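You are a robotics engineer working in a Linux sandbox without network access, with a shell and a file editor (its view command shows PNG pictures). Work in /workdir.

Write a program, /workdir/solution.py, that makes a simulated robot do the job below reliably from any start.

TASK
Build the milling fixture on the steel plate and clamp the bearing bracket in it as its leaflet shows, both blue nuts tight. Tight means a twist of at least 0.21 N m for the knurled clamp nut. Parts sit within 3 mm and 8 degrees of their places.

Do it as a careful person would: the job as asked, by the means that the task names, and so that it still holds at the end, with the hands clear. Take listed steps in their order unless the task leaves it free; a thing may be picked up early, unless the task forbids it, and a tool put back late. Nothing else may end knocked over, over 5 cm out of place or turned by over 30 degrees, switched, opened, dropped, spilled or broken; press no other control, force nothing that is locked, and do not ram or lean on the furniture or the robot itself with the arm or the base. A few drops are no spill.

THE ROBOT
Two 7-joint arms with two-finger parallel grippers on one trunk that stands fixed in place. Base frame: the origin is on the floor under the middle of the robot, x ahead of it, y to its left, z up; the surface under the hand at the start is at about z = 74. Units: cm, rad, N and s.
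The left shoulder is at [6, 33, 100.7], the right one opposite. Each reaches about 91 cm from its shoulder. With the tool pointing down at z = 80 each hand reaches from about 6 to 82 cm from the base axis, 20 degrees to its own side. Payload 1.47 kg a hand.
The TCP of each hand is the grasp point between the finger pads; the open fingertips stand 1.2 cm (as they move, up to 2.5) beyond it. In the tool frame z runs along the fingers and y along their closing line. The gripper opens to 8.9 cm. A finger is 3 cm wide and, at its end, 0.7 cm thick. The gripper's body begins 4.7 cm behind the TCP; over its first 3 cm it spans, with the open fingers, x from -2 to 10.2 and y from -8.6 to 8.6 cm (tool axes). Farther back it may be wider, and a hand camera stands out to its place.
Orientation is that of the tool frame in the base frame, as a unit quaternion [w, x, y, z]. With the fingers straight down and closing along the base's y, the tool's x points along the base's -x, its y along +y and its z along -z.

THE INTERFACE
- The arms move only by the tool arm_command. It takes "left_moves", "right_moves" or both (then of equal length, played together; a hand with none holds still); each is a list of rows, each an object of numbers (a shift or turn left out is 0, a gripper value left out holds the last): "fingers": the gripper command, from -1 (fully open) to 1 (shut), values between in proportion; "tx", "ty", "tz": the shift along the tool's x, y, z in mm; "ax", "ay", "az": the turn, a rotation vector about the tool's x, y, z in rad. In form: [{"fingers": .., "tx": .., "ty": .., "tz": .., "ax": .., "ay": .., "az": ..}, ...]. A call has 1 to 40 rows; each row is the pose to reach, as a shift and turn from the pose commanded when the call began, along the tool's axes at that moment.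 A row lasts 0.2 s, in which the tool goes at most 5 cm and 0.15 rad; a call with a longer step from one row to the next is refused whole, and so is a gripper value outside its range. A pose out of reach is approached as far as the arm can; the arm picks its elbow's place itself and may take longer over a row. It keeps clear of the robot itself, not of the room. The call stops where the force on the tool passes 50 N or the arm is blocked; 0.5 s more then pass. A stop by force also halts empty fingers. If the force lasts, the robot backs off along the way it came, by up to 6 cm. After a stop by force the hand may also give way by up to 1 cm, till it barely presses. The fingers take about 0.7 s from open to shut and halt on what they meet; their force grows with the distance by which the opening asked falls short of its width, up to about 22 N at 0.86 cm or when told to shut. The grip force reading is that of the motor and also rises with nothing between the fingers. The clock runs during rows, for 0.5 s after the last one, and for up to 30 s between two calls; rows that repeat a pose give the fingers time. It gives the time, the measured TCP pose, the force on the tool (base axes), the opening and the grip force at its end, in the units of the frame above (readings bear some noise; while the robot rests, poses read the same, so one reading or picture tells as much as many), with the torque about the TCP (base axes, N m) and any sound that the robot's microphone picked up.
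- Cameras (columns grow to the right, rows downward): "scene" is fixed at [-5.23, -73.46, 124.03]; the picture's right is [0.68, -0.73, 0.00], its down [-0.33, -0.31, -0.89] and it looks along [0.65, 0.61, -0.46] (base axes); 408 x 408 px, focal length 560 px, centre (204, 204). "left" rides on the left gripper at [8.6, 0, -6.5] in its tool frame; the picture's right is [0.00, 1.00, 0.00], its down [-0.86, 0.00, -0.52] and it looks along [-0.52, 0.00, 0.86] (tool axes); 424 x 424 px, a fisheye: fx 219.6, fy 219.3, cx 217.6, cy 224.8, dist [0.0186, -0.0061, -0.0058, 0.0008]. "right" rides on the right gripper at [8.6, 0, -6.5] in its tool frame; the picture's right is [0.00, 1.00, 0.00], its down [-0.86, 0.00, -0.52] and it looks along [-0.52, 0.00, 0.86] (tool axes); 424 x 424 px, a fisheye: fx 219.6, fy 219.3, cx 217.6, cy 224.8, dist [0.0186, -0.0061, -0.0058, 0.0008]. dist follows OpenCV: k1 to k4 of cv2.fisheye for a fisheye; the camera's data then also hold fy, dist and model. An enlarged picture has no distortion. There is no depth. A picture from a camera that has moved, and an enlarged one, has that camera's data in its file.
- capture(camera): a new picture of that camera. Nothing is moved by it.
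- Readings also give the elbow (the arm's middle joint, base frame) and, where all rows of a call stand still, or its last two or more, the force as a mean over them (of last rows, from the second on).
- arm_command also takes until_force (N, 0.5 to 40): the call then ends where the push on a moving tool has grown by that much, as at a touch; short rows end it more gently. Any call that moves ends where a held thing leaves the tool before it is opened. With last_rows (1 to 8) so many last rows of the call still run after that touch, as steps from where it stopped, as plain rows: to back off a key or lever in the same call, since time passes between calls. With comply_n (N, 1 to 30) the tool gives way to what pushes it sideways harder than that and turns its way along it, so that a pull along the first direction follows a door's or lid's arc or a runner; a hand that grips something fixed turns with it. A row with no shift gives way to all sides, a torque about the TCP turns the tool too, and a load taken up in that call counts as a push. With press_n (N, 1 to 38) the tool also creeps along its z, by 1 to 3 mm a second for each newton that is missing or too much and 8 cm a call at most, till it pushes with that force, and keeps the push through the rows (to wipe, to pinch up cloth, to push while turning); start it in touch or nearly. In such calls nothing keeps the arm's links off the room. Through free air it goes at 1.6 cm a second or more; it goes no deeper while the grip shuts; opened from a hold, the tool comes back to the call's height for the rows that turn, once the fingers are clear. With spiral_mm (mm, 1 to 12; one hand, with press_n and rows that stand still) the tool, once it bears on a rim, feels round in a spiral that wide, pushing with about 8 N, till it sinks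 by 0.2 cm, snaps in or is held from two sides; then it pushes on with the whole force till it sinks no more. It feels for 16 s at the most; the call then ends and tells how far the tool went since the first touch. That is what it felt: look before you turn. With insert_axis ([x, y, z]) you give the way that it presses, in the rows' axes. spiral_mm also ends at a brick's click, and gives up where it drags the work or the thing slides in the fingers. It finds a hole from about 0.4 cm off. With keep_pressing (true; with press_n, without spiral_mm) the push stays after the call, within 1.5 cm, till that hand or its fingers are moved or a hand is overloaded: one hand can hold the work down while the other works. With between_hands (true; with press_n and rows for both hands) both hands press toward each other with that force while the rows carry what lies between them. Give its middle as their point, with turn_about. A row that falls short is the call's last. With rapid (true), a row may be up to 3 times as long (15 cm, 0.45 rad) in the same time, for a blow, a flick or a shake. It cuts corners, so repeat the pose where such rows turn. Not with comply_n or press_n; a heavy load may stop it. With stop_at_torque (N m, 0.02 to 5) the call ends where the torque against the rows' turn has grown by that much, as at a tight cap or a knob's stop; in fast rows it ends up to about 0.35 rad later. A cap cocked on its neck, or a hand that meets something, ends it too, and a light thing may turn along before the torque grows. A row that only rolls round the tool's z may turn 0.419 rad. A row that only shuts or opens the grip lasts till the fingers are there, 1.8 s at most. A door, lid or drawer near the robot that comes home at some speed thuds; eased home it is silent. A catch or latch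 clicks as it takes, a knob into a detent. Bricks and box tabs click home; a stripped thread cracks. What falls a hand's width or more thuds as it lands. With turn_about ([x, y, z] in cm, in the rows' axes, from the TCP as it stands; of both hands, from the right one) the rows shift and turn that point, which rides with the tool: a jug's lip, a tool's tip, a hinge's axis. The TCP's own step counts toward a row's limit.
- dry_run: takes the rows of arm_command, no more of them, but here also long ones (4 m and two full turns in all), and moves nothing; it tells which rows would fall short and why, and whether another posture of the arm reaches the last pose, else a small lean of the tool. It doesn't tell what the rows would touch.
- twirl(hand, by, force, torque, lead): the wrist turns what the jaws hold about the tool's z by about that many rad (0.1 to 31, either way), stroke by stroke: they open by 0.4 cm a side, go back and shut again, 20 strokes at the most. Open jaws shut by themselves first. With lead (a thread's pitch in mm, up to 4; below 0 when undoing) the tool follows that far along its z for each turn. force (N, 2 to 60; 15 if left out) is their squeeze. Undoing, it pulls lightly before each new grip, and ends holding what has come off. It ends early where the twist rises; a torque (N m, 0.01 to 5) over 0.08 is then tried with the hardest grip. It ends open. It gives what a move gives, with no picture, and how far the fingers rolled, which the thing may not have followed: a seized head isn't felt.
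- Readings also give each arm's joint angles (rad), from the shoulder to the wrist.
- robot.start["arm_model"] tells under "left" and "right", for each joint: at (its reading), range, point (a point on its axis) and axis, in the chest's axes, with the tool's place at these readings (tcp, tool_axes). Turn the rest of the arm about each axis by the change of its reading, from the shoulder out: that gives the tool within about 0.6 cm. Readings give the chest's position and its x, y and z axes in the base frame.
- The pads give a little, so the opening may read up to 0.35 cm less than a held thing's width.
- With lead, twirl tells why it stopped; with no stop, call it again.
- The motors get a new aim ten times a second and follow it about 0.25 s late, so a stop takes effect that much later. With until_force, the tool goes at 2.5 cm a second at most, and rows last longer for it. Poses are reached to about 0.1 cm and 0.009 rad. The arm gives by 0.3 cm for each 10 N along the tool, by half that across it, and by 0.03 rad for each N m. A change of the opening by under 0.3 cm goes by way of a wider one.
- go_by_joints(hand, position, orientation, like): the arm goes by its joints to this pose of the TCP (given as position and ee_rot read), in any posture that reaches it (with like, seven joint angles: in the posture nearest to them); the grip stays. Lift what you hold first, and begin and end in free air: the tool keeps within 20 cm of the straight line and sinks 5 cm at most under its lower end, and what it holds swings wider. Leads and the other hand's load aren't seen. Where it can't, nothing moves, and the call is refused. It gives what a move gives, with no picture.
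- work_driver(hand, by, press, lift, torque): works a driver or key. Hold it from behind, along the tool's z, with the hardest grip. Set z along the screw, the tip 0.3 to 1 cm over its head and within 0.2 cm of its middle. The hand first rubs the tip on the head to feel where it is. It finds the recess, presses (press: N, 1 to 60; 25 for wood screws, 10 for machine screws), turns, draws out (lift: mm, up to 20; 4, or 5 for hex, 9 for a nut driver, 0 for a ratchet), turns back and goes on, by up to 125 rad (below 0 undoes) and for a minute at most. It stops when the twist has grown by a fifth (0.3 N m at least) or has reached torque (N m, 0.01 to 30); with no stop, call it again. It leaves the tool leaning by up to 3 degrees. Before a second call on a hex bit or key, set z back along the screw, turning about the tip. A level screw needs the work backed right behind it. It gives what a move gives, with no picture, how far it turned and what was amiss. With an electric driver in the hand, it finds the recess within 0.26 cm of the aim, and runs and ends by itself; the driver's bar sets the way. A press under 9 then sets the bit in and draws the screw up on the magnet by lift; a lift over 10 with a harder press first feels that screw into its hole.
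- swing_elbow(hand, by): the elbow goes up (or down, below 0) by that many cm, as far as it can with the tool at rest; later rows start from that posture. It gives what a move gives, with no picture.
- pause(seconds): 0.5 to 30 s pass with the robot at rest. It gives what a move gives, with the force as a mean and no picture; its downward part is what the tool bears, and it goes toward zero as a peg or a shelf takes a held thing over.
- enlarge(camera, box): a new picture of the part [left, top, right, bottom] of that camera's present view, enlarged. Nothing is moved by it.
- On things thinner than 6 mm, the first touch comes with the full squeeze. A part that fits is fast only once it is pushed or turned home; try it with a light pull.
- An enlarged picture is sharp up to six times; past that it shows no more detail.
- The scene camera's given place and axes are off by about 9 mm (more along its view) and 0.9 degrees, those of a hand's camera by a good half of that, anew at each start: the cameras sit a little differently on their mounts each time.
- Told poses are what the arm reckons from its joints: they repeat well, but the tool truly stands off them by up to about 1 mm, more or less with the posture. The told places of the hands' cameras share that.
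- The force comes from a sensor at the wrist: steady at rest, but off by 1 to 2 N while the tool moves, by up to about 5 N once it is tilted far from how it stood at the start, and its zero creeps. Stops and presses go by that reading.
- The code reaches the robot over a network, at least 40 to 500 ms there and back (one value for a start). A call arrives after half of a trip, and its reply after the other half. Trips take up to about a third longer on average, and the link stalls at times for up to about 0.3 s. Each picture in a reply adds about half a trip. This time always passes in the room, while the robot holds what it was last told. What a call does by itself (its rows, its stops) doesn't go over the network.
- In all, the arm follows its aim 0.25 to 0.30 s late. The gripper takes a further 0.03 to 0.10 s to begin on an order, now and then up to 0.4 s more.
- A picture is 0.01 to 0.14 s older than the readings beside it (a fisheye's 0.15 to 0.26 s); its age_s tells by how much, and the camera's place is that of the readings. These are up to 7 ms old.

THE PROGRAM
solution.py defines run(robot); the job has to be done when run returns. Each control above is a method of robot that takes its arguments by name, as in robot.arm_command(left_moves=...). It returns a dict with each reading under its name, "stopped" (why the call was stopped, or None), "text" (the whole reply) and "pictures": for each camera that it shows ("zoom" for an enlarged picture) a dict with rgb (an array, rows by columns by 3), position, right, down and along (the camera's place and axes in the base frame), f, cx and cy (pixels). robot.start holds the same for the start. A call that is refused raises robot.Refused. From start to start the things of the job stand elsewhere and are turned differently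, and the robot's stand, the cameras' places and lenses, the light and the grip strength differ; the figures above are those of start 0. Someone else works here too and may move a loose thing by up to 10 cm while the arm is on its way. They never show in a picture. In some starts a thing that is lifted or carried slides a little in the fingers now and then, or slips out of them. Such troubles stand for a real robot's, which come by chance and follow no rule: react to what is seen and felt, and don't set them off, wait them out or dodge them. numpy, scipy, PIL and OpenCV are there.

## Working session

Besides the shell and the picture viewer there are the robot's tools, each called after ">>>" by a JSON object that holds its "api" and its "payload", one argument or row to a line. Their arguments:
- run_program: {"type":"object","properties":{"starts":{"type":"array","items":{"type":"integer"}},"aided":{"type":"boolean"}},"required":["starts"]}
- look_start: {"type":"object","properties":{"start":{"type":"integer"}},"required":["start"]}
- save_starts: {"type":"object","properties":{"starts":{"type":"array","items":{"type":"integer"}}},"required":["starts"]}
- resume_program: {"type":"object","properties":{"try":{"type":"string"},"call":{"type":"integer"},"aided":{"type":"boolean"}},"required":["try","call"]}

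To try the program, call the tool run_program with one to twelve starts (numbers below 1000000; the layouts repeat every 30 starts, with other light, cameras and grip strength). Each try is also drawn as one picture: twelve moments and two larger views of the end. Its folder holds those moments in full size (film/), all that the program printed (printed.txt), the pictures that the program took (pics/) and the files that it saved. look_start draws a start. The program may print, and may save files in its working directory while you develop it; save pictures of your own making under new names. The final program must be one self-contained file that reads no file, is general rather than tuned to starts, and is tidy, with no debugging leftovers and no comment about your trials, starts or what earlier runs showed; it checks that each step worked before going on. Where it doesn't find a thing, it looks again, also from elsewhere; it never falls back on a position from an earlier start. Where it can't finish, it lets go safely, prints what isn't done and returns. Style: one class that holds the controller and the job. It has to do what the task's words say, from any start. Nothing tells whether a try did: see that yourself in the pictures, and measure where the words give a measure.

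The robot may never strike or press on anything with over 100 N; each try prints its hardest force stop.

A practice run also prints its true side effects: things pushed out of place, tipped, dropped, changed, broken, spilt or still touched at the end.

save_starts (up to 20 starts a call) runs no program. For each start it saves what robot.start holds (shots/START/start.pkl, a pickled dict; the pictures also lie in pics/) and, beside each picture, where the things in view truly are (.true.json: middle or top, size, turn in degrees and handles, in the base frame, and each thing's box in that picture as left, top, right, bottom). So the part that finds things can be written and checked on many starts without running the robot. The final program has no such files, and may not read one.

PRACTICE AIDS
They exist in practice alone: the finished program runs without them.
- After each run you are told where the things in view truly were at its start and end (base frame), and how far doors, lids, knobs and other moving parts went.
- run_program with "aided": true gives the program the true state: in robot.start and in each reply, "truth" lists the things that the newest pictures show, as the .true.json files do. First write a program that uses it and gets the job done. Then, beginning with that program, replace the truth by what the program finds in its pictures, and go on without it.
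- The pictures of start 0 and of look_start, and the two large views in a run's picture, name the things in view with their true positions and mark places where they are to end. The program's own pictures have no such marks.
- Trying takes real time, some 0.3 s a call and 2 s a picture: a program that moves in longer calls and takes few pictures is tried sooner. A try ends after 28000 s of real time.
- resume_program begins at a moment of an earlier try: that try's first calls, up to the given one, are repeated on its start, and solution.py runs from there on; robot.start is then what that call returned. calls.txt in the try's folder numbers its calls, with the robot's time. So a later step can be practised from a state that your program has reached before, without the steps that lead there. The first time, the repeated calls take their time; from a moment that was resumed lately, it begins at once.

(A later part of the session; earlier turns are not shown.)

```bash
        except self.robot.Refused as refusal:
            raise RuntimeError(f"a move was refused: {refusal}") from refusal
        measured = course_of(self.tool(), (self.commanded[self.hand][3] + aim[3]) / 2)
        usual = np.repeat([0.12, 0.012], 3)
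        arrived = not self.readings["stopped"] and (np.abs(measured - aim) < 6 * usual).all()
        self.commanded[self.hand] = aim + 0.25 * np.clip(measured - aim, -usual, usual) if arrived else measured
        if self.held and self.reading("gripper_width") < 0.4:
            part, self.held = self.held, None
            self.lose(part, self.tool() @ part.grip)
            raise RuntimeError(f"the {part.kind.name} slipped out of the fingers")
        return arrived

    def play(self, courses, **options):
        """Runs the hand through the courses, one to a row. Tells whether it arrived."""
        for first in range(0, len(courses), 40):
            some = courses[first:first + 40]
            if not self.command(self.robot.arm_command, some[-1], **{self.hand + "_moves": self.rows(some)}, **options):
                return False
        return True

    def glide(self, tool, pace=2.0, **options):
        """Goes straight to a nearby tool pose by pace cm a row."""
        start = self.commanded[self.hand]
        end = course_of(tool, start[3])
        return self.play(subdivide([start, end, end], pace, 0.1), **options)

    def set_fingers(self, width):
        row = {"fingers": float(np.clip(1 - 2 * width / FULL_OPENING, -1, 1))}
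        self.command(self.robot.arm_command, self.commanded[self.hand], **{self.hand + "_moves": [row]})

    def reaches(self, waypoints):
        reply = self.robot.dry_run(**{self.hand + "_moves": self.rows(subdivide(waypoints, 30, 0.8)[:40])})
        return not reply.get(self.hand + " hand would fall short")

    def bearing(self, point):
        return np.arctan2(*(point - SHOULDERS[self.hand])[1::-1])

    def course_to(self, tool):
        return course_of(tool, self.bearing(tool[:3, 3]))

    def route(self, end):
        """Waypoints to a course: up, across where nothing stands in the way and the arm reaches, and down."""
        start = self.commanded[self.hand]
        points = np.vstack(hand_points(self.reading("gripper_width")))
        if self.held:
            points = np.vstack([points, apply(self.held.grip, self.held.kind.skin)])
        layers = self.obstacles(self.held)
        for inward, lift in product((0, 7, 15), (0, 1.5, 3, 5, 8, 12, 17, 23)):
            height = min(start[2], end[2]) + lift
            tops = [np.r_[course[:2], max(course[2], height), course[3:]] for course in (start, end)]
            pulled = [top - np.r_[turn(z=self.bearing(top[:3])) @ [inward, 0, 0], 0, 0, 0] for top in tops]
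            across = [tops[0], *(pulled if inward else []), tops[1]]
            tools = np.array([tool_pose(course) for course in subdivide([tops[0], *across], 1.5, 0.1)])
            strain = arm_strain(self.hand, tools, swing_limit=np.pi, slack=0.3)
            if np.isfinite(strain).all() and not collides(layers, invert(self.plate) @ tools, points, 3).any():
                return [start, *across, end]
        return None

    def go(self, tool, onward=()):
        """Goes to a tool pose if the arm can get there and then to each onward pose. Else gives the pose that fails."""
        end = self.course_to(tool)
        waypoints = self.route(end)
        later = [self.course_to(pose) for pose in onward]
        if waypoints is None or not self.reaches(waypoints + later):
            passed = sum(self.reaches(waypoints + later[:count]) for count in range(1, len(later))) if waypoints else 0
            return onward[passed] if onward else tool
        steps = subdivide(waypoints[:2], 2.5, 0.14) + subdivide([waypoints[1], *waypoints[1:-1]], 4.5, 0.14)
        if not self.play(steps + subdivide([waypoints[-2]] * 2 + [end] * 2, 2.5, 0.14)):
            raise RuntimeError("the hand was stopped on its way")
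        if apart(self.tool(), tool) > 0.15:
            self.play([end] * 2)
        return None

    def travel(self, tool, hand, onward=()):
        """Takes a hand to a tool pose, with the other one out of the way. A pose that it cannot reach is barred."""
        if hand != self.hand:
            self.park()
            self.hand = hand
        failed = self.go(tool, onward)
        if failed is not None and self.elbow_astray() and not self.held:
            self.park()
            failed = self.go(tool, onward)
        if failed is not None:
            self.barred.append((hand, failed))
        return failed is None

    def elbow_astray(self):
        return abs(self.reading("joint angles")[2]) > 0.6

    def unwind(self):
        """Takes the hand to its parking place by the joints, into the posture that leaves them the most room."""
        parked = PARKED[self.hand]
        x, y, z, w = Rotation.from_matrix(tool_pose(parked)[:3, :3]).as_quat().tolist()
        self.commanded[self.hand] = parked
        try:
            self.command(self.robot.go_by_joints, parked, hand=self.hand, position=parked[:3].tolist(),
                         orientation=[w, x, y, z], like=ELBOW_UP)
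        except RuntimeError:
            self.commanded[self.hand] = self.course_to(self.tool())

    def parked(self):
        return apart(self.tool(), tool_pose(PARKED[self.hand])) < 2

    def park(self):
        if not self.parked() and self.go(tool_pose(PARKED[self.hand])) is not None:
            for rise, inward in ((4, 0), (8, 12)):
                back = turn(z=self.bearing(self.tool()[:3, 3])) @ [-inward, 0, rise]
                self.glide(frame(back) @ self.tool())
        if self.elbow_astray() or not self.parked():
            self.unwind()
        if not self.parked():
            raise RuntimeError("the hand found no way back")

    # ------------------------------------------------------------ what stands where

    def pieces(self, parts):
        return [apply(part.pose, piece) for part in parts for piece in part.kind.shape.pieces]

    def obstacles(self, without=None):
        others = self.pieces(part for part in self.parts if part is not without)
        pieces = [NEXT_BENCH, *UPRIGHTS, *(apply(invert(self.plate), piece) for piece in others)]
        return with_margins(with_pieces(np.maximum(self.bench, self.backdrop), pieces))

    def effort(self, hand, tools):
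        cost = arm_strain(hand, tools)
        for barred_hand, barred in self.barred:
            if barred_hand == hand:
                alike = np.einsum("nij,ij->n", tools[:, :3, :3], barred[:3, :3]) > 1 + 2 * np.cos(0.3)
                cost[alike & (np.linalg.norm(tools[:, :3, 3] - barred[:3, 3], axis=1) < 3)] = np.inf
        return cost

    def clearance_cost(self, layers, tools, width):
        """Nothing where the hand has room to hold and let go this width, more where it is tight, infinite if too tight."""
        tools = invert(self.plate) @ tools
        cost = np.zeros(len(tools))
        hands = map(hand_points, (width + FINGER_PLAY, width))
        for (fingers, body), (extra, penalty) in product(hands, ((0, np.inf), (1, 0.4))):
            levels = np.repeat([extra, 1 + extra], [len(fingers), len(body)])
            still = np.flatnonzero(np.isfinite(cost))
            cost[still[collides(layers, tools[still], np.vstack([fingers, body]), levels)]] += penalty
        return cost

    def heights_over_floor(self, kind, axes, middles):
        """How high each point of a part's skin would be over the bench, for each of these places of its middle."""
        points = apply(invert(self.plate), middles[..., None, :] + kind.skin @ axes.T)
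        return points[..., 2] - self.floor[map_cells(points)]

    def loose(self, kind):
        return [part for part in self.parts if part.kind is kind and not part.placed]

    def missing(self, kind):
        return len(kind.places) - sum(part.kind is kind for part in self.parts)

    def lose(self, part, pose):
        self.parts = [other for other in self.parts if other is not part]
        self.last_seen[part.kind.name] = pose[:3, 3]

    # ------------------------------------------------------------ looking

    def look(self, point, radius):
        """An enlarged picture of what lies within radius of a point, by the working hand's camera."""
        lens = self.robot.start["pictures"][self.hand]
        x, y, z = apply(invert(self.tool() @ CAMERA @ self.mount[self.hand]), point)
        off_axis = np.hypot(x, y) + 1e-9
        middle = np.array([lens["cx"], lens["cy"]]) + lens["f"] * np.arctan2(off_axis, z) * np.array([x, y]) / off_axis
        half = max(35, lens["f"] * np.arctan(radius / np.hypot(off_axis, z)))
        box = np.clip(np.r_[middle - half, middle + half], 0, lens["rgb"].shape[0]).astype(int).tolist()
        picture = self.robot.enlarge(camera=self.hand, box=box)["pictures"]["zoom"]
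        return make_view(picture, self.tool(), self.reading("gripper_width"), self.mount[self.hand], self.white[self.hand])

    def view_from(self, point, offset, pitch, radius, hand=None, heading=None, swing=0.0):
        """Looks at a point with the tool as nearly as it can at this pitch and with the point at this offset from it."""
        layers = self.obstacles()
        options = lattice(np.arange(0, 1.01, 0.1), (1, 1.25, 1.5), (0, -0.3, 0.3, -0.7, 0.7, -1.3, 1.3))
        wish = np.abs(options - [pitch, 1, 0]) @ [3, 3, 1.5]
        choices = []
        for side in [hand] if hand else SHOULDERS:
            ahead = np.arctan2(*(point - SHOULDERS[side])[1::-1]) + swing if heading is None else heading
            tools = np.array([tool_pose([*point, ahead + aside, tilt, 0]) @ frame(-scale * np.array(offset))
                              for tilt, scale, aside in options])
            costs = wish + self.effort(side, tools) + 0.8 * (side != self.hand) + 0.05 * abs(point[1] - SHOULDERS[side][1])
            costs[collides(layers, invert(self.plate) @ tools, np.vstack(hand_points(FULL_OPENING)), 3)] = np.inf
            choices += [(cost, side, tool) for cost, tool in zip(costs, tools) if np.isfinite(cost)]
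        for _, side, tool in sorted(choices, key=lambda choice: choice[0])[:30]:
            if np.isfinite(self.effort(side, tool[None])[0]) and self.travel(tool, side):
                return self.look(point, radius)
        raise RuntimeError("no hand can get a view of that place")

    def find_plate(self):
        for x, y in ((48, -12), (52, -22), (52, 0)):
            end = np.array([x, y, 104, 0, 0.3, 0])
            self.play(subdivide([self.commanded[self.hand], end, end], 4.5, 0.14))
            middle = np.array([x + 18, y + 8, PLATE_TOP])
            view = overhead(self.look(middle, 32), middle, 36)
            pose, shown = plate_in(view, frame(middle, self.plate[:3, :3]), 24, np.radians(np.arange(-21, 22, 3)))
            if shown > 0.6:
                self.plate = frame((*pose[:2, 3], PLATE_TOP), turn(z=np.arctan2(pose[1, 0], pose[0, 0])))
                return
        raise RuntimeError("the plate was not found")

    def calibrate_camera(self, hand):
        views = [self.view_from(self.plate[:3, 3], offset, pitch, 13, hand, swing=swing) for offset, pitch, swing in (
            ((1, 0, 14), 0.1, 0.7), ((0, 0, 18), 0.3, 0), ((2, 0, 13), 0.8, 0), ((1, 0, 14), 0.1, -0.7))]
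        self.plate, self.mount[hand] = calibrate(views, self.plate)
        steel = apply(self.plate, lattice(range(-11, 12, 2), (-3, 3), [0]))[None]
        colours = np.vstack([sample(view.rgb, to_pixels(view, steel))[0] for view in views]) + 1
        self.white[hand] = self.white[hand] * np.median(colours / colours[:, 1:2], 0)

    def plate_as_seen(self):
        """The plate's pose by the camera where it is now, which takes out the arm's own errors."""
        view = self.look(self.plate[:3, 3], 15)
        guesses = (self.plate, plate_in(view, self.plate, 1.5)[0])
        starts = [frame((*guess[:2, 3], PLATE_TOP), self.plate[:3, :3]) for guess in guesses]
        return best_supported([view], PLATE, [
            fit([view], PLATE, start, [0.2, 0.2, 0.1, 0.004, 0.004, 0.008], (0.4, 0.3, 0.2, 0.12, 0.08)) for start in starts])

    def survey(self, spots):
        """Views from above of spots given in the plate's frame."""
        return [self.view_from(apply(self.plate, (x, y, BOARD)), (0, 0, 22), 0.3, 14.5, heading=0) for x, y in spots]

    def take_stock(self, views, kinds, patience, thorough=False, doubting=False):
        """Takes a close look at what the views hint at, till no part of these kinds is missing.
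        When doubting, also at what was taken for a loose part of another kind."""
        points = map_points(0, 1)
        open_ground = (cv2.dilate(self.backdrop, disc(2)) <= TABLE) & (points[..., 1] > -25.5) & (np.abs(points[..., 0]) < 45)
        for kind in sorted(kinds, key=lambda kind: SEARCH_ORDER.index(kind.name)):
            known = self.pieces(part for part in self.parts if part.placed or part.kind is kind or not doubting)
            for spot in sightings(views, self.plate, kind, known, open_ground, thorough)[:self.missing(kind) + patience]:
                if self.missing(kind):
                    self.identify(kind, apply(self.plate, spot))

    def identify(self, kind, point):
        """Looks at a spot from two sides, and notes the part if one of this kind lies there."""
        point = np.r_[point[:2], PLATE_TOP + self.bench[map_cells(apply(invert(self.plate), point))] + 1]
        for _ in range(2):
            views = [self.view_from(point, SIDE_VIEWS[0], 0, kind.radius + 2)]
            views.append(self.view_from(point, SIDE_VIEWS[1], self.commanded[self.hand][4], kind.radius + 2, self.hand))
            pose = self.recognise(views, kind, point)
            shown = clarity(views, kind, pose)
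            if shown < STILL_THERE or np.linalg.norm(pose[:3, 3] - point) < 1.4:
                break
            point = pose[:3, 3]
        rivals = [part for part in self.parts if apart(pose, part.pose) < (0.8 if part.placed else 1.3)]
        if shown > FOUND and all(shown > rival.shown and not rival.placed for rival in rivals):
            for rival in rivals:
                self.lose(rival, rival.pose)
            self.parts.append(Record(kind=kind, pose=pose, shown=shown, placed=False, twist=0.0))

    def recognise(self, views, kind, point):
        """The pose near a point in which a part of this kind best explains the views, rather resting than floating."""
        def plausible(gap):
            return np.interp(gap, (-0.45, -0.25, 0.3, 0.5), (0, 1, 1, 0.65))

        def weigh(axes):
            return plausible(self.heights_over_floor(kind, axes, point + level).min(1)[:, None] + rises).ravel()

        def gaps(pose):
            return self.heights_over_floor(kind, pose[:3, :3], pose[:3, 3])

        detail = min(14, 36 / kind.radius)
        reach = 1.2 + kind.radius / 3
        level, rises = lattice(*[spaced(-reach, reach, 1.4 / detail)] * 2, [0]), spaced(-2.4, 3.4, 0.2)
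        shifts = (level[:, None] + rises[:, None] * UP).reshape(-1, 3)
        turns = [self.plate[:3, :3] @ axes for axes in kind.turns]
        poses = [fit(views, kind.shape, guess, [0.4] * 3 + [0.15] * 3, np.array([3.5, 2.8, 1.7, 1.1, 0.7]) * first)
                 for guess in likely_poses(views, kind.shape, point, turns, shifts, 6, detail, weigh)
                 for first in (1 / detail, 0.5 / detail)]
        pose = max(poses, key=lambda pose: merit(views, kind.shape, pose) * plausible(gaps(pose).min()))
        if abs(pose[2, 2]) > np.cos(0.35):
            axes = turn(z=np.arctan2(pose[1, 0], pose[0, 0])) @ (np.eye(3) if pose[2, 2] > 0 else TOOL_DOWN)
            flat = fit(views, kind.shape, frame(pose[:3, 3], axes), [0.3, 0.3, 0.3, 1e-4, 1e-4, 0.05], (0.15, 0.08, 0.05))
            if support(views, kind.shape, flat).mean() > 0.88 * support(views, kind.shape, pose).mean():
                pose = flat
        gap = gaps(pose)
        on_one_level = np.ptp(gap - apply(pose, kind.skin)[:, 2]) < 0.01
        return raised(pose, -gap.min()) if on_one_level and abs(gap.min()) < 0.35 else pose

    def search(self, kind):
        """Looks for a part of a kind: first round where one was last, then all over the bench."""
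        point = self.last_seen.pop(kind.name, None)
        if point is not None:
            x, y, _ = apply(invert(self.plate), point)
            spots = [(x + dx, np.clip(y + dy, -18, 7)) for dx, dy in ((-5, -5), (5, 1))]
            self.take_stock(self.survey(spots), [kind], patience=2, thorough=True)
            if self.missing(kind):
                self.identify(kind, point)
        for doubting, (dx, dy) in enumerate(((7, 5), (-5, -3))):
            if not self.loose(kind):
                self.take_stock(self.survey([(x + dx, y + dy) for x, y in SURVEY]), [kind], 7, True, doubting)

    # ------------------------------------------------------------ planning

    def over_stroke(self, costs, stroke):
        """For costs of evenly spaced spins, the worst within a clockwise stroke from each."""
        steps = round(stroke * costs.shape[-1] / (2 * np.pi))
        return np.max([np.roll(costs, step, -1) for step in range(steps + 1)], 0)

    def grasp_costs(self, hand, kind, pose, layers, stroke=0.0):
        """For a part at this pose, the cost of each grasp of its kind and the tool pose that has it."""
        grasps = kind.grasps
        tools = pose @ kind.alike[None] @ grasps.tools[:, None]
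        costs = self.effort(hand, tools.reshape(-1, 4, 4)).reshape(tools.shape[:2])
        costs += 3 * tools[..., 2, 1] ** 2 + 20 * np.abs(kind.alike[:, 2, 1])
        for width in np.unique(grasps.widths):
            open_to = np.isfinite(costs) & (grasps.widths == width)[:, None]
            costs[open_to] += self.clearance_cost(layers, tools[open_to], width)
        costs = self.over_stroke(costs, stroke)
        return Record(costs=costs.min(1), tools=tools[np.arange(len(costs)), costs.argmin(1)])

    def grasp_tables(self, part, pose, layers, stroke=0.0):
        return {hand: self.grasp_costs(hand, part.kind, pose, layers, stroke) for hand in SHOULDERS}

    def link(self, part, source, target):
        """The cheapest hand and grasp that suit two poses of a part."""
        grasps = part.kind.grasps
        totals = {hand: source[hand].costs + target[hand].costs + grasps.costs + 0.2 * (hand != self.hand)
                  for hand in SHOULDERS}
        hand = min(totals, key=lambda side: totals[side].min())
        best = totals[hand].argmin()
        return Record(cost=totals[hand][best], part=part, hand=hand, grasp=grasps.tools[best], width=grasps.widths[best],
                      tool=source[hand].tools[best], target=target[hand].tools[best], rest=None)

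    def resting_poses(self, part, lying):
        """Where a part can be set down on the board to be taken afresh: upright, or else on its side."""
        kind = part.kind
        free = np.uint8(self.obstacles(part)[0] < BOARD + 0.2) * np.uint8(self.bench == BOARD)
        spots = lattice(range(-16, 17, 2), (-11, -13, -15), [0])
        room = CELL * cv2.distanceTransform(free, cv2.DIST_L2, 5)[map_cells(spots)]
        spot = spots[np.argmax(np.minimum(room, kind.radius + 3) - 0.03 * np.abs(apply(self.plate, spots)[:, 1]))]
        headings = [turn(z=heading) for heading in np.radians(np.arange(0, 360, 45))]
        attitudes = [heading @ turn(x=np.pi / 2) for heading in headings] if lying else headings[:1 if kind.round else 8]
        return [self.plate @ frame(spot + UP * (BOARD - (kind.points @ axes[2]).min()), axes) for axes in attitudes]

    def plan_for(self, part, goal):
        """The first move of a part toward its goal: straight there if that is easy, else to a resting place."""
        layers = self.obstacles(part)
        here, there = self.grasp_tables(part, part.pose, layers), self.grasp_tables(part, goal, layers, part.kind.stroke)
        best = self.link(part, here, there)
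        for lying in (False, True):
            for rest in self.resting_poses(part, lying) if best.cost > (9 if lying else 4) else []:
                between = self.grasp_tables(part, rest, layers)
                step = self.link(part, here, between)
                step.cost += 1 + min(self.link(part, between, there).cost, 20 + 8 * lying)
                if step.cost < best.cost:
                    best, step.rest = step, rest
        return best

    def plan(self, kind, place):
        """The next move toward filling a place: which part, by which hand and grasp, and where to."""
        goal = raised(self.plate @ place, kind.gap)
        best = min((self.plan_for(part, goal) for part in self.loose(kind)), key=lambda step: step.cost, default=None)
        if best is None or not np.isfinite(best.cost):
            self.barred = []
            for part in self.loose(kind):
                self.lose(part, part.pose)
            raise RuntimeError(f"no {kind.name} was found that a hand can take")
        return best

    # ------------------------------------------------------------ taking and placing

    def reach_for(self, step):
        """Puts the open fingers round a part, aiming by a last look. Gives the way back, or None if the part is gone."""
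        part, kind = step.part, step.part.kind
        closing = step.tool[:3, 1]
        away = UP - closing[2] * closing
        lowest = apply(step.tool, hand_points(step.width)[0])[:, 2].min()
        back = frame(away * max(apply(part.pose, kind.points)[:, 2].max() + 1.2 - lowest, 2.5) / away[2])
        if not self.travel(back @ step.tool, step.hand, [step.tool, step.target]):
            raise RuntimeError(f"the arm cannot take the {kind.name} that way")
        self.set_fingers(step.width + FINGER_PLAY)
        view = self.look(part.pose[:3, 3], kind.radius + 1.2)
        seen = locate(view, kind.shape, part.pose, [0.2, 0.2, 0.04, 0.01, 0.01, 0.01 if kind.round else 0.03])
        if apart(seen, part.pose) > 0.7 or clarity([view], kind, seen) < STILL_THERE:
            return None
        tool = seen @ invert(part.pose) @ step.tool
        part.pose, part.width = seen, step.width
        self.glide(back @ tool)
        if not self.glide(tool, 0.4, until_force=6) and apart(self.tool(), tool) > 0.25:
            self.barred.append((self.hand, step.tool))
            self.glide(back @ tool)
            return None
        part.grip = invert(self.tool()) @ tool @ invert(step.grasp)
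        return back @ tool

    def pick(self, step):
        part = step.part
        above = self.reach_for(step)
        if above is None:
            self.lose(part, part.pose)
            raise RuntimeError(f"the {part.kind.name} is not as it was")
        self.set_fingers(0)
        if abs(self.reading("gripper_width") - step.width + 0.05) > 0.35:
            self.set_fingers(step.width + FINGER_PLAY)
            self.glide(above)
            self.lose(part, part.pose)
            raise RuntimeError(f"the fingers missed the {part.kind.name}")
        self.held, part.origin = part, self.tool() @ part.grip
        part.grip[1, 3] = 0
        self.glide(above, 1.0)

    def check_hold(self):
        """Sees how the part really sits in the fingers, and tells how far that is from what was thought."""
        part, kind, tool = self.held, self.held.kind, self.tool()
        expected = tool @ part.grip
        view = self.look(expected[:3, 3], kind.radius + 1.2)
        turns = [(0, angle, 0) for angle in np.radians(np.arange(-42, 43, 6))]
        near = locate(view, kind.shape, expected, [0.1, 0.08, 0.08, 0.005, 0.03, 0.005], tool[:3, :3])
        far = locate(view, kind.shape, expected, [0.4, 0.08, 0.3, 0.005, 0.05, 0.005], tool[:3, :3], turns)
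        shown = [clarity([view], kind, pose) for pose in (near, far)]
        if max(shown) < 0.2:
            raise RuntimeError(f"the {kind.name} does not show in the fingers")
        part.pose = far if shown[1] > max(shown[0] + 0.08, STILL_THERE) else near
        part.grip = invert(tool) @ part.pose
        return np.abs(apply(part.pose, kind.skin) - apply(expected, kind.skin)).max()

    def carry(self, goal, height, stroke=0.0):
        """Brings the held part to this height over its goal, and gives the goal as turned to suit the hand."""
        part, kind = self.held, self.held.kind
        alike = spins(72) if kind.round else kind.alike
        tools = goal @ alike @ invert(part.grip)
        layers = self.obstacles(part)
        room = np.minimum(*(self.clearance_cost(layers, raised(tools, rise), part.width) + 8 * rise for rise in (0, 0.25)))
        for _ in range(5):
            costs = self.over_stroke(self.effort(self.hand, tools) + room + 20 * np.abs(alike[:, 2, 1]), stroke)
            best = costs.argmin()
            if np.isfinite(costs[best]) and self.travel(raised(tools[best], height), self.hand, [tools[best]]):
                return goal @ alike[best]
        raise RuntimeError(f"the arm cannot bring the {kind.name} there")

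    def hover(self, goal, height, stroke=0.0):
        """Like carry, but comes anew if the part turns out to have slid in the fingers."""
        for _ in range(3):
            turned_goal = self.carry(goal, height, stroke)
            if self.check_hold() < 0.35:
                break
        return turned_goal

    def aim(self, goal):
        """The tool pose that puts the held part at the goal, with as little turning as its shape allows."""
        part = self.held
        if part.kind.round:
            between = goal[:3, :3].T @ self.tool()[:3, :3] @ part.grip[:3, :3]
            goal = goal @ frame(axes=turn(z=np.arctan2(between[1, 0] - between[0, 1], between[0, 0] + between[1, 1])))
        return goal @ invert(part.grip)

    def let_go(self, part):
        self.held = None
        self.set_fingers(part.width + FINGER_PLAY)
        lowest = apply(self.tool(), hand_points(part.width)[0])[:, 2].min()
        self.glide(raised(self.tool(), max(apply(part.pose, part.kind.points)[:, 2].max() + 1.2 - lowest, 2)), 0.8)

    def set_down(self, rest, watching=True):
        """Puts the held part down on the bench."""
        part = self.held
        rest = self.hover(rest, 1.5) if watching else self.carry(rest, 1.5)
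        tool = self.aim(rest)
        self.glide(raised(tool, 0.5 if watching else 1.5))
        self.glide(raised(tool, -0.5), 0.06, until_force=3)
        part.pose = frame((*(self.tool() @ part.grip)[:2, 3], rest[2, 3]), rest[:3, :3])
        self.let_go(part)

    def insert(self, place):
        """Puts the held part in its place on the plate, or starts it on its thread."""
        part, kind = self.held, self.held.kind
        entry = kind.entry - kind.gap
        for attempt in range(4):
            goal = self.hover(raised(self.plate @ place, kind.gap), entry + 0.8, kind.stroke)
            goal = self.plate_as_seen() @ invert(self.plate) @ goal
            tool = self.aim(goal)
            home = tool[2, 3] + (THREAD_LENGTH + 0.2 if kind.stroke else 0.25 + 2 * slant(goal))
            self.glide(raised(tool, entry + 0.4))
            self.glide(raised(tool, -0.3), 0.12, until_force=4 if kind.stroke else 6)
            if attempt and self.tool()[2, 3] > home:
                self.feel_in()
            if self.tool()[2, 3] < home + 0.1 * bool(kind.stroke) and (not kind.stroke or self.start_thread(part)):
                part.pose = raised(self.plate @ place, THREAD_LENGTH if kind.stroke else 0)
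                self.let_go(part)
                self.confirm(part)
                return
            self.glide(raised(self.tool(), tool[2, 3] + entry + 0.8 - self.tool()[2, 3]), 0.4)
        raise RuntimeError(f"the {kind.name} did not go home")

    def feel_in(self):
        downward = (-UP @ self.tool()[:3, :3]).tolist()
        self.play([self.commanded[self.hand]] * 3, press_n=9, spiral_mm=4, insert_axis=downward)
        self.commanded[self.hand] = course_of(self.tool(), self.commanded[self.hand][3])

    def confirm(self, part):
        """Makes sure that a part shows where it was put, if need be from other sides."""
        point, radius = part.pose[:3, 3], part.kind.radius + 1.2
        for offset in (None, *SIDE_VIEWS):
            view = self.view_from(point, offset, 0, radius, self.hand) if offset else self.look(point, radius)
            seen = locate(view, part.kind.shape, part.pose, [0.14, 0.14, 0.05, 0.02, 0.02, 0.03])
            if apart(seen, part.pose) < 0.45 and clarity([view], part.kind, seen) > STILL_THERE:
                part.placed = True
                return
        self.lose(part, part.pose)
        raise RuntimeError(f"the {part.kind.name} does not show in its place")

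    # ------------------------------------------------------------ the nuts

    def round_nut(self, nut, headings):
        """Courses with the tool at these headings round a nut's axis, as it now stands to the nut."""
        return [np.r_[nut.pose[:3, 3] + turn(z=heading) @ nut.arm, heading, nut.lean] for heading in headings]

    def take_bearings(self, nut):
        course = self.commanded[self.hand]
        nut.arm, nut.lean = turn(z=-course[3]) @ (course[:3] - nut.pose[:3, 3]), course[4:]

    def swing(self, nut, heading, pace=0.14, **options):
        """Turns the hand round a nut's axis to a heading. Tells whether it got there."""
        start = self.commanded[self.hand][3]
        headings = np.linspace(start, heading, int(abs(heading - start) / pace) + 2)
        return self.play(self.round_nut(nut, headings), **options, **({"rapid": True} if pace > 0.15 else {}))

    def stroke_limits(self, nut):
        """The first and last heading of the longest stroke that the arm can make from here round a nut."""
        now = self.commanded[self.hand]
        headings = now[3] + 0.1 * np.arange(-52, 53)
        tools = np.array([tool_pose(course) for course in self.round_nut(nut, headings)])
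        room = self.clearance_cost(self.obstacles(nut), raised(tools, 0.15), nut.width)
        stretches = np.cumsum(~np.isfinite(arm_strain(self.hand, tools) + room) & (headings != now[3]))
        free = headings[stretches == stretches[52]][1:]
        for trim in (0.05, 0.15, 0.25, 0.35):
            first, last = np.quantile(np.r_[free, now[3]], (1 - trim, trim))
            way = np.r_[np.linspace(now[3], first, 12), np.linspace(first, last, 20)]
            if first - last > 0.3 and self.reaches([now, *self.round_nut(nut, way)]):
                return first, last
        self.barred.append((self.hand, self.tool()))
        raise RuntimeError("the arm has no room to turn the nut")

    def load(self, nut):
        """The force on the tool, and the twist that it bears about a nut's axis."""
        force = np.array(self.reading("force"))
        return np.r_[force, self.reading("ft_torque")[2] + np.cross(self.tool()[:3, 3] - nut.pose[:3, 3], force)[2] / 100]

    def start_thread(self, nut):
        """Turns the held nut on the end of its stud under a light push, and tries by a light pull whether it has taken."""
        nut.pose = self.tool() @ nut.grip
        self.take_bearings(nut)
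        heading = self.commanded[self.hand][3] - nut.kind.stroke
        self.swing(nut, heading, press_n=4, insert_axis=(-UP @ self.tool()[:3, :3]).tolist(), stop_at_torque=0.2)
        self.commanded[self.hand] = course_of(self.tool(), heading)
        return not self.glide(raised(self.tool(), 0.6), 0.06, until_force=7)

    def ease_round(self, nut, last, idle):
        """Turns the gripped nut in small steps till the wrist reads the twist aimed at. Gives the most that it read."""
        twist = 0.0
        for heading in np.arange(self.commanded[self.hand][3], last, -0.07)[1:17]:
            if twist < TIGHTEN_TO:
                self.swing(nut, heading)
                twist = max(twist, (self.load(nut) - idle)[3])
        return twist

    def tighten(self, nut):
        """Screws a started nut down stroke by stroke, quickly while it is far from its seat, and tightens it."""
        seat = PLATE_TOP + nut.kind.places[0][2, 3]
        tables = self.grasp_tables(nut, raised(nut.pose, seat - nut.pose[2, 3]), self.obstacles(nut), nut.kind.stroke)
        step = self.link(nut, tables, tables)
        step.tool = raised(step.tool, nut.pose[2, 3] - seat)
        if not np.isfinite(step.cost) or self.reach_for(step) is None:
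            raise RuntimeError("the fingers did not get round the nut")
        self.take_bearings(nut)
        snug, nut.twist, good_turns = nut.twist > 0.1, 0.0, 0
        try:
            for _ in range(60):
                first, last = self.stroke_limits(nut)
                brisk = 0.3 if np.abs(nut.lean).max() < 0.05 else 0.14
                self.swing(nut, min(first, self.commanded[self.hand][3] + 1.2) if snug else first, brisk)
                start, idle = self.commanded[self.hand][3], self.load(nut)
                self.set_fingers(0)
                if snug:
                    nut.twist = self.ease_round(nut, last, idle)
                    snug, good_turns = nut.twist > 0.1, good_turns + (nut.twist > TIGHT + 0.03)
                elif nut.pose[2, 3] - seat > 0.28:
                    snug = not self.swing(nut, last, brisk, stop_at_torque=0.25)
                else:
                    snug = not self.swing(nut, last, stop_at_torque=0.12)
                held = self.load(nut)
                self.set_fingers(nut.width + FINGER_PLAY)
                if nut.twist >= TIGHTEN_TO or good_turns == 3:
                    break
                sunk = THREAD_PITCH * (start - self.commanded[self.hand][3]) / (2 * np.pi)
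                off_centre = np.clip(0.007 * (held - self.load(nut))[:2], -0.08, 0.08) * (not snug)
                nut.pose = frame((*off_centre, -min(sunk, max(nut.pose[2, 3] - seat, 0)))) @ nut.pose
        finally:
            self.let_go(nut)
        if nut.twist < TIGHT + 0.03:
            raise RuntimeError("the nut did not come tight")
        nut.pose = raised(nut.pose, seat - nut.pose[2, 3])
        self.confirm(nut)

    # ------------------------------------------------------------ the job

    def empty_hand(self):
        """After a step that failed: puts down what the hand still holds, to be looked for afresh."""
        part = self.held
        for rest in [*self.resting_poses(part, False), part.origin, *self.resting_poses(part, True)] if part else []:
            try:
                self.set_down(rest, watching=False)
                self.lose(part, part.pose)
            except RuntimeError as trouble:
                if rest is part.origin:
                    print(f"Could not put it back: {trouble}.")
            if not self.held:
                return

    def persist(self, tries, failure, step, *arguments):
        """Repeats a step while it raises or tells that there is more to do."""
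        for _ in range(tries):
            try:
                if not step(*arguments):
                    return
            except RuntimeError as trouble:
                print(f"Trying again: {trouble}.")
                self.empty_hand()
        raise RuntimeError(failure)

    def advance(self, kind, place):
        """Moves a part into a place, or nearer to it. Tells whether there is more to do."""
        if kind.name in self.last_seen and self.missing(kind) or not self.loose(kind):
            self.search(kind)
        step = self.plan(kind, place)
        self.pick(step)
        if step.rest is None:
            self.insert(place)
        else:
            self.set_down(step.rest)
        return step.rest is not None

    def prepare(self):
        for self.hand in ("left", "right", "left", "right"):
            if not self.parked():
                self.unwind()
        self.find_plate()
        for hand in ("left", "right"):
            self.calibrate_camera(hand)
        views = self.survey(SURVEY)
        self.backdrop = backdrop(views, self.plate)
        self.take_stock(views, self.kit, patience=4)

    def nuts(self):
        return [part for part in self.parts if part.placed and part.kind.stroke]

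    def report(self):
        for kind in self.kit:
            count = len(kind.places) - sum(part.placed for part in self.parts if part.kind is kind)
            if count:
                print(f"Not done: {count} x {kind.name} not in place.")
        twists = [nut.twist for nut in self.nuts()]
        print(f"Twist measured on the nuts (N m): {', '.join(f'{twist:.2f}' for twist in twists) or 'none'}.")
        if sum(twist >= TIGHT for twist in twists) < len(STUDS):
            print("Not done: not both nuts are tight.")

    def build(self):
        try:
            self.persist(3, "the bench could not be surveyed", self.prepare)
            for kind in self.kit:
                for place in kind.places:
                    self.persist(10, f"a {kind.name} could not be put in its place", self.advance, kind, place)
            for nut in self.nuts() + self.nuts()[:1]:
                self.persist(4, "a nut could not be tightened", self.tighten, nut)
        except RuntimeError as trouble:
            print(f"Stopping: {trouble}.")
        try:
            self.persist(2, "a hand could not be parked", self.park)
        except RuntimeError as trouble:
            print(f"Not done: {trouble}.")
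        self.report()


def run(robot):
    FixtureBuilder(robot).build()
E
python3 - <<'E'
p='/workdir/dev/src/z_debug.py'; s=open(p).read()
a=s.index("_shows = shows"); b=s.index("class Spy")
s=s[:a]+'''_clarity = clarity; _cases = []; _make_view = make_view
def make_view(picture, tool, width, mount, white):
    v = _make_view(picture, tool, width, mount, white); v.raw = dict(key=(list(picture["position"]), picture["f"], picture["cx"]), tool=tool, width=width, mount=mount, white=white); return v
def clarity(views, kind, pose):
    c = _clarity(views, kind, pose); s = support(views, kind.shape, pose).mean()
    n = overlay(views, kind.shape, pose, "%s %s %.2f %.2f" % (_where[-1], short(kind), s, c))
    L("   shows#%d" % n, _where[-1], short(kind), short(pose), "%.2f" % s, "LOW" if c < 0.4 else "", "COLOUR" if c < s - 1e-6 else "", near_truth(kind, pose))
    _cases.append(dict(n=n, where=_where[-1], kind=kind.name, pose=pose, views=[v.raw for v in views], plate=_B[0].plate, point=_point[0], truth=_truth.get("now")))
    return c
_point = [None]; _rec = FixtureBuilder.recognise
def _rec2(self, views, kind, point): _point[0] = point; return _rec(self, views, kind, point)
FixtureBuilder.recognise = _rec2
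'''+s[b:]
s=s.replace('''            elif r.get("sound") or r.get("heard"): L("   sound", r.get("sound"), r.get("heard"))
''','''            odd = {a: b for a, b in r.items() if not a.startswith(("left_", "right_", "chest", "left joints", "right joints", "stopped")) and a not in ("text", "pictures", "clock", "truth")}
            if odd and name not in ("dry_run", "enlarge"): L("   ODD", str(odd)[:260])
''').replace('''"|", str(r.get("stopped"))[:90], "|",
                  {a: b for a, b in r.items() if not a.startswith(("left_", "right_", "chest", "left joints", "right joints")) and a not in ("text", "pictures", "stopped", "clock", "truth")})''','''"g", r[h + "_grasp_force"], "|", str(r.get("stopped"))[:70])''')
s=s.replace('''"find_plate calibrate_camera identify search plan pick check_hold carry aim set_down plate_as_seen insert feel_in confirm fill prepare "
              "tighten start_nut stroke inspect".split()''','''"find_plate calibrate_camera identify search plan reach_for pick check_hold carry aim set_down plate_as_seen insert feel_in confirm advance prepare "
              "tighten start_thread ease_round stroke_limits unwind".split()''')
s=s.replace('''if name in ("fill", "prepare"): _save(self)''','''if name in ("advance", "prepare", "tighten"): _save(self)''').replace('"held", "bench")','"held", "bench", "floor")')
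s=s.replace('''        if name == "calibrate_camera"''','''        if name == "stroke_limits": extra = "nut %s" % a[0].pose[:3, 3]
        if name == "calibrate_camera"''')
s=s.replace('''    if isinstance(x, list)''','''    if isinstance(x, (tuple, float)): return str(np.round(x, 2))
    if isinstance(x, list)''')
s=s.replace('''b.prepare = lambda: None; fill = b.fill
    b.fill = lambda kind, place: None if any(p.placed and p.kind is kind and apart(p.pose, b.plate @ place) < 1.2 for p in b.parts) else fill(kind, place)''','''b.prepare = lambda: None; fill = b.advance
    b.advance = lambda kind, place: None if any(p.placed and p.kind is kind and apart(p.pose, b.plate @ place) < 1.2 for p in b.parts) else fill(kind, place)''')
s=s.replace('''    _print("placed",''','''    _pickle.dump(_cases, open("cases.pkl", "wb"))
    _print("placed",''').replace("_tb.format_exc()[-700:]","_tb.format_exc()[-300:]")
open(p,'w').write(s)
E
dev/build.sh debug; cat dev/t_plan.py; sed -n 1,40p dev/t_id.py
```

```text
1481 /workdir/solution.py
import sys,time; sys.path.insert(0,'/workdir/dev')
from lib import *; import pickle; from truth import things
class R: start=pickle.load(open('/workdir/shots/0/start.pkl','rb'))
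B=FixtureBuilder(R)
def setup(s):
    T=things(s); w=[t['centre'] for t in T if t['name']=='thick washer']; B.plate=frame([w[0][0]+7,max(a[1] for a in w)+18,76.8],turn(z=-np.pi/2)); B.parts=[]
    X=map_points(0,1); B.backdrop=np.float32(TABLE+np.where(X[...,0]>-10,np.clip(2.4*(X[...,1]-15),0,27),np.clip(1.5*(X[...,1]-15.5),0,3.2)))
    for t in T:
        k=[k for k in B.kit if k.name.split()[-1]==t['name'].split()[-1]]
        if not k: continue
        k=k[0]; ax=turn(z=np.radians(t['yaw']+180))@(turn(y=np.radians(t['tilt'])) if k.round else np.eye(3))
        p=frame(t['centre'],ax)
        if not k.round: p[2,3]=max(p[2,3],75.4 if t['tilt'] else 0)
        B.parts.append(Record(kind=k,pose=p,placed=False,grip=None))
if __name__=='__main__':
  for s in map(int,sys.argv[1:]):
    setup(s); o=[]; t0=time.time()
    for k in B.kit:
        for pl in k.places:
            txt=k.name.split()[-1][:3]
            for i in range(3):
                try: st=B.plan(k,pl)
                except RuntimeError as e: txt+=' FAIL(%d)'%sum(p.kind is k for p in B.parts); B.parts.append(Record(kind=k,pose=B.plate@pl,placed=True,grip=None)); break
                txt+=' %s%.0f/%.1f'%(st.hand[0],np.degrees(np.arccos(-st.tool[2,2])),st.cost)
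                if st.rest is None: st.part.pose=B.plate@pl; st.part.placed=True; break
                st.part.pose=st.rest; txt+='>'
            o.append(txt)
    print(s,B.plate[:2,3],'%.0fs'%(time.time()-t0),', '.join(o))
import sys,time; sys.path.insert(0,'/workdir/dev')
from t_det import mv,whites,CAL,data,mont
from lib import *
import pickle
class R: start=pickle.load(open('/workdir/shots/0/start.pkl','rb'))
B=FixtureBuilder(R)
def draw(v,sh,p):
    im=np.uint8(np.clip(v.rgb[...,::-1],0,255)).copy()
    for u in outline(v,sh,p)[1]: cv2.circle(im,(int(u[0]+.5),int(u[1]+.5)),1,(0,255,255),-1)
    return im
if __name__=='__main__':
  rng=np.random.default_rng(0); res={}; L=[]
  for s in map(int,sys.argv[1:]):
    ps,T,P=data.load(s); W=whites(s); B.plate=CAL[s,'right'][0]
    e=ps[0]; v=make_view(dict(e.z,rgb=data.rgb(e)),frame(e.p,e.R),8.88,np.eye(4),np.ones(3)); middle=np.array([66,-4,76.8]); t=time.time(); view=overhead(v,middle,36)
    guesses = likely_poses([view], PLATE, middle, [turn(z=a) for a in np.radians(np.arange(-111, -68, 3))],lattice(*[spaced(-24, 24, 0.2)] * 2, [0]), 3, detail=5)
    poses = [fit([view], PLATE, guess, [1, 1, 1, 0.02, 0.02, 0.05], (0.5, 0.4, 0.3, 0.2)) for guess in guesses]; pose = best_supported([view], PLATE, poses)
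    print(s,'plate',pose[:3,3]-P,'%.2f %.1fs'%(support([view],PLATE,pose).mean(),time.time()-t))
    ps=[e for e in ps if isinstance(e.tag,dict)]
    for a,b in zip(ps[::2],ps[1::2]):
        if b.k>{37:74,56:74,57:58}.get(s,999): continue
        t=a.tag; k=[k for k in B.kit if k.name.split()[-1]==t['name'].split()[-1]][0]; vs=[mv(s,e,W[e.hand]) for e in (a,b)]
        g=np.array([*t['centre'][:2],76.2])+rng.uniform(-1,1,3)*[.8,.8,0]; t0=time.time()
        p=B.recognise(vs,k,g)
        if p is None: print(s,k.name,t['centre'],t['tilt'],'none'); L+=[np.uint8(vs[0].rgb[...,::-1].clip(0,255))]; continue
        d=p[:3,3]-t['centre']; tl=np.degrees(slant(p))-t['tilt']; yaw=(np.degrees(np.arctan2(p[1,0],p[0,0]))-t['yaw']+180+90)%(180 if 'brack' in k.name else 360)-90
        if np.abs(d).max()>.27 or abs(tl)>4 or (not k.round and abs(yaw)>4): print(s,k.name,t['centre'],t['tilt'],d,'%.0f %.0f'%(tl,yaw)); L+=[draw(v,k.shape,p) for v in vs]
        res.setdefault(k.name,[]).append([*d,tl,time.time()-t0])
  for k,r in res.items(): print(k,len(r),np.median(r,0),np.std(r,0))
  if L: mont(L[:16],f'/workdir/dev/m{sys.argv[1]}.png',4,1)
```

```bash
cd /workdir; ls dev dev/src; cat dev/build.sh; wc -l dev/src/*.py
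```

```text
dev:
base.py
build.sh
cal.pkl
collect.py
data.py
leaf.png
lib.py
m.png
m2.png
m30.png
m48.png
m_bracket.png
m_nut.png
m_pad.png
m_pin.png
m_post.png
m_strap.png
m_washer.png
mont.py
mosaic.py
res_nut.pkl
res_pad.pkl
res_pin.pkl
res_post.pkl
src
src_v1
t_c3.py
t_cal.py
t_cal2.py
t_col.py
t_det.py
t_dim.py
t_id.py
t_mos.py
t_ov.py
t_par.py
t_plan.py
t_rack.py
t_rec.py
t_recal.py
t_shape.py
t_tiles.py
t_z.py
truth.py
v0.py

dev/src:
a_geometry.py
b_vision.py
c_robot.py
x_nut1.py
x_nut2.py
x_stopnut.py
z_debug.py
#!/bin/bash
# build.sh clean | build.sh debug [tail.py|-] [state.z]
cd /workdir/dev/src
if [ "$1" = clean ]; then cat a_*.py b_*.py c_*.py > /workdir/solution.py; else
  cat a_*.py b_*.py c_*.py z_debug.py > /workdir/solution.py
  if [ -n "$2" ] && [ "$2" != - ]; then cat $2 >> /workdir/solution.py; fi
  if [ -n "$3" ]; then echo "_STATE = '$(base64 -w0 /workdir/$3)'" >> /workdir/solution.py; fi
fi
python3 -c "import ast;ast.parse(open('/workdir/solution.py').read())" && wc -l /workdir/solution.py
  321 dev/src/a_geometry.py
  328 dev/src/b_vision.py
  723 dev/src/c_robot.py
   11 dev/src/x_nut1.py
   33 dev/src/x_nut2.py
   11 dev/src/x_stopnut.py
  109 dev/src/z_debug.py
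 1536 total
```

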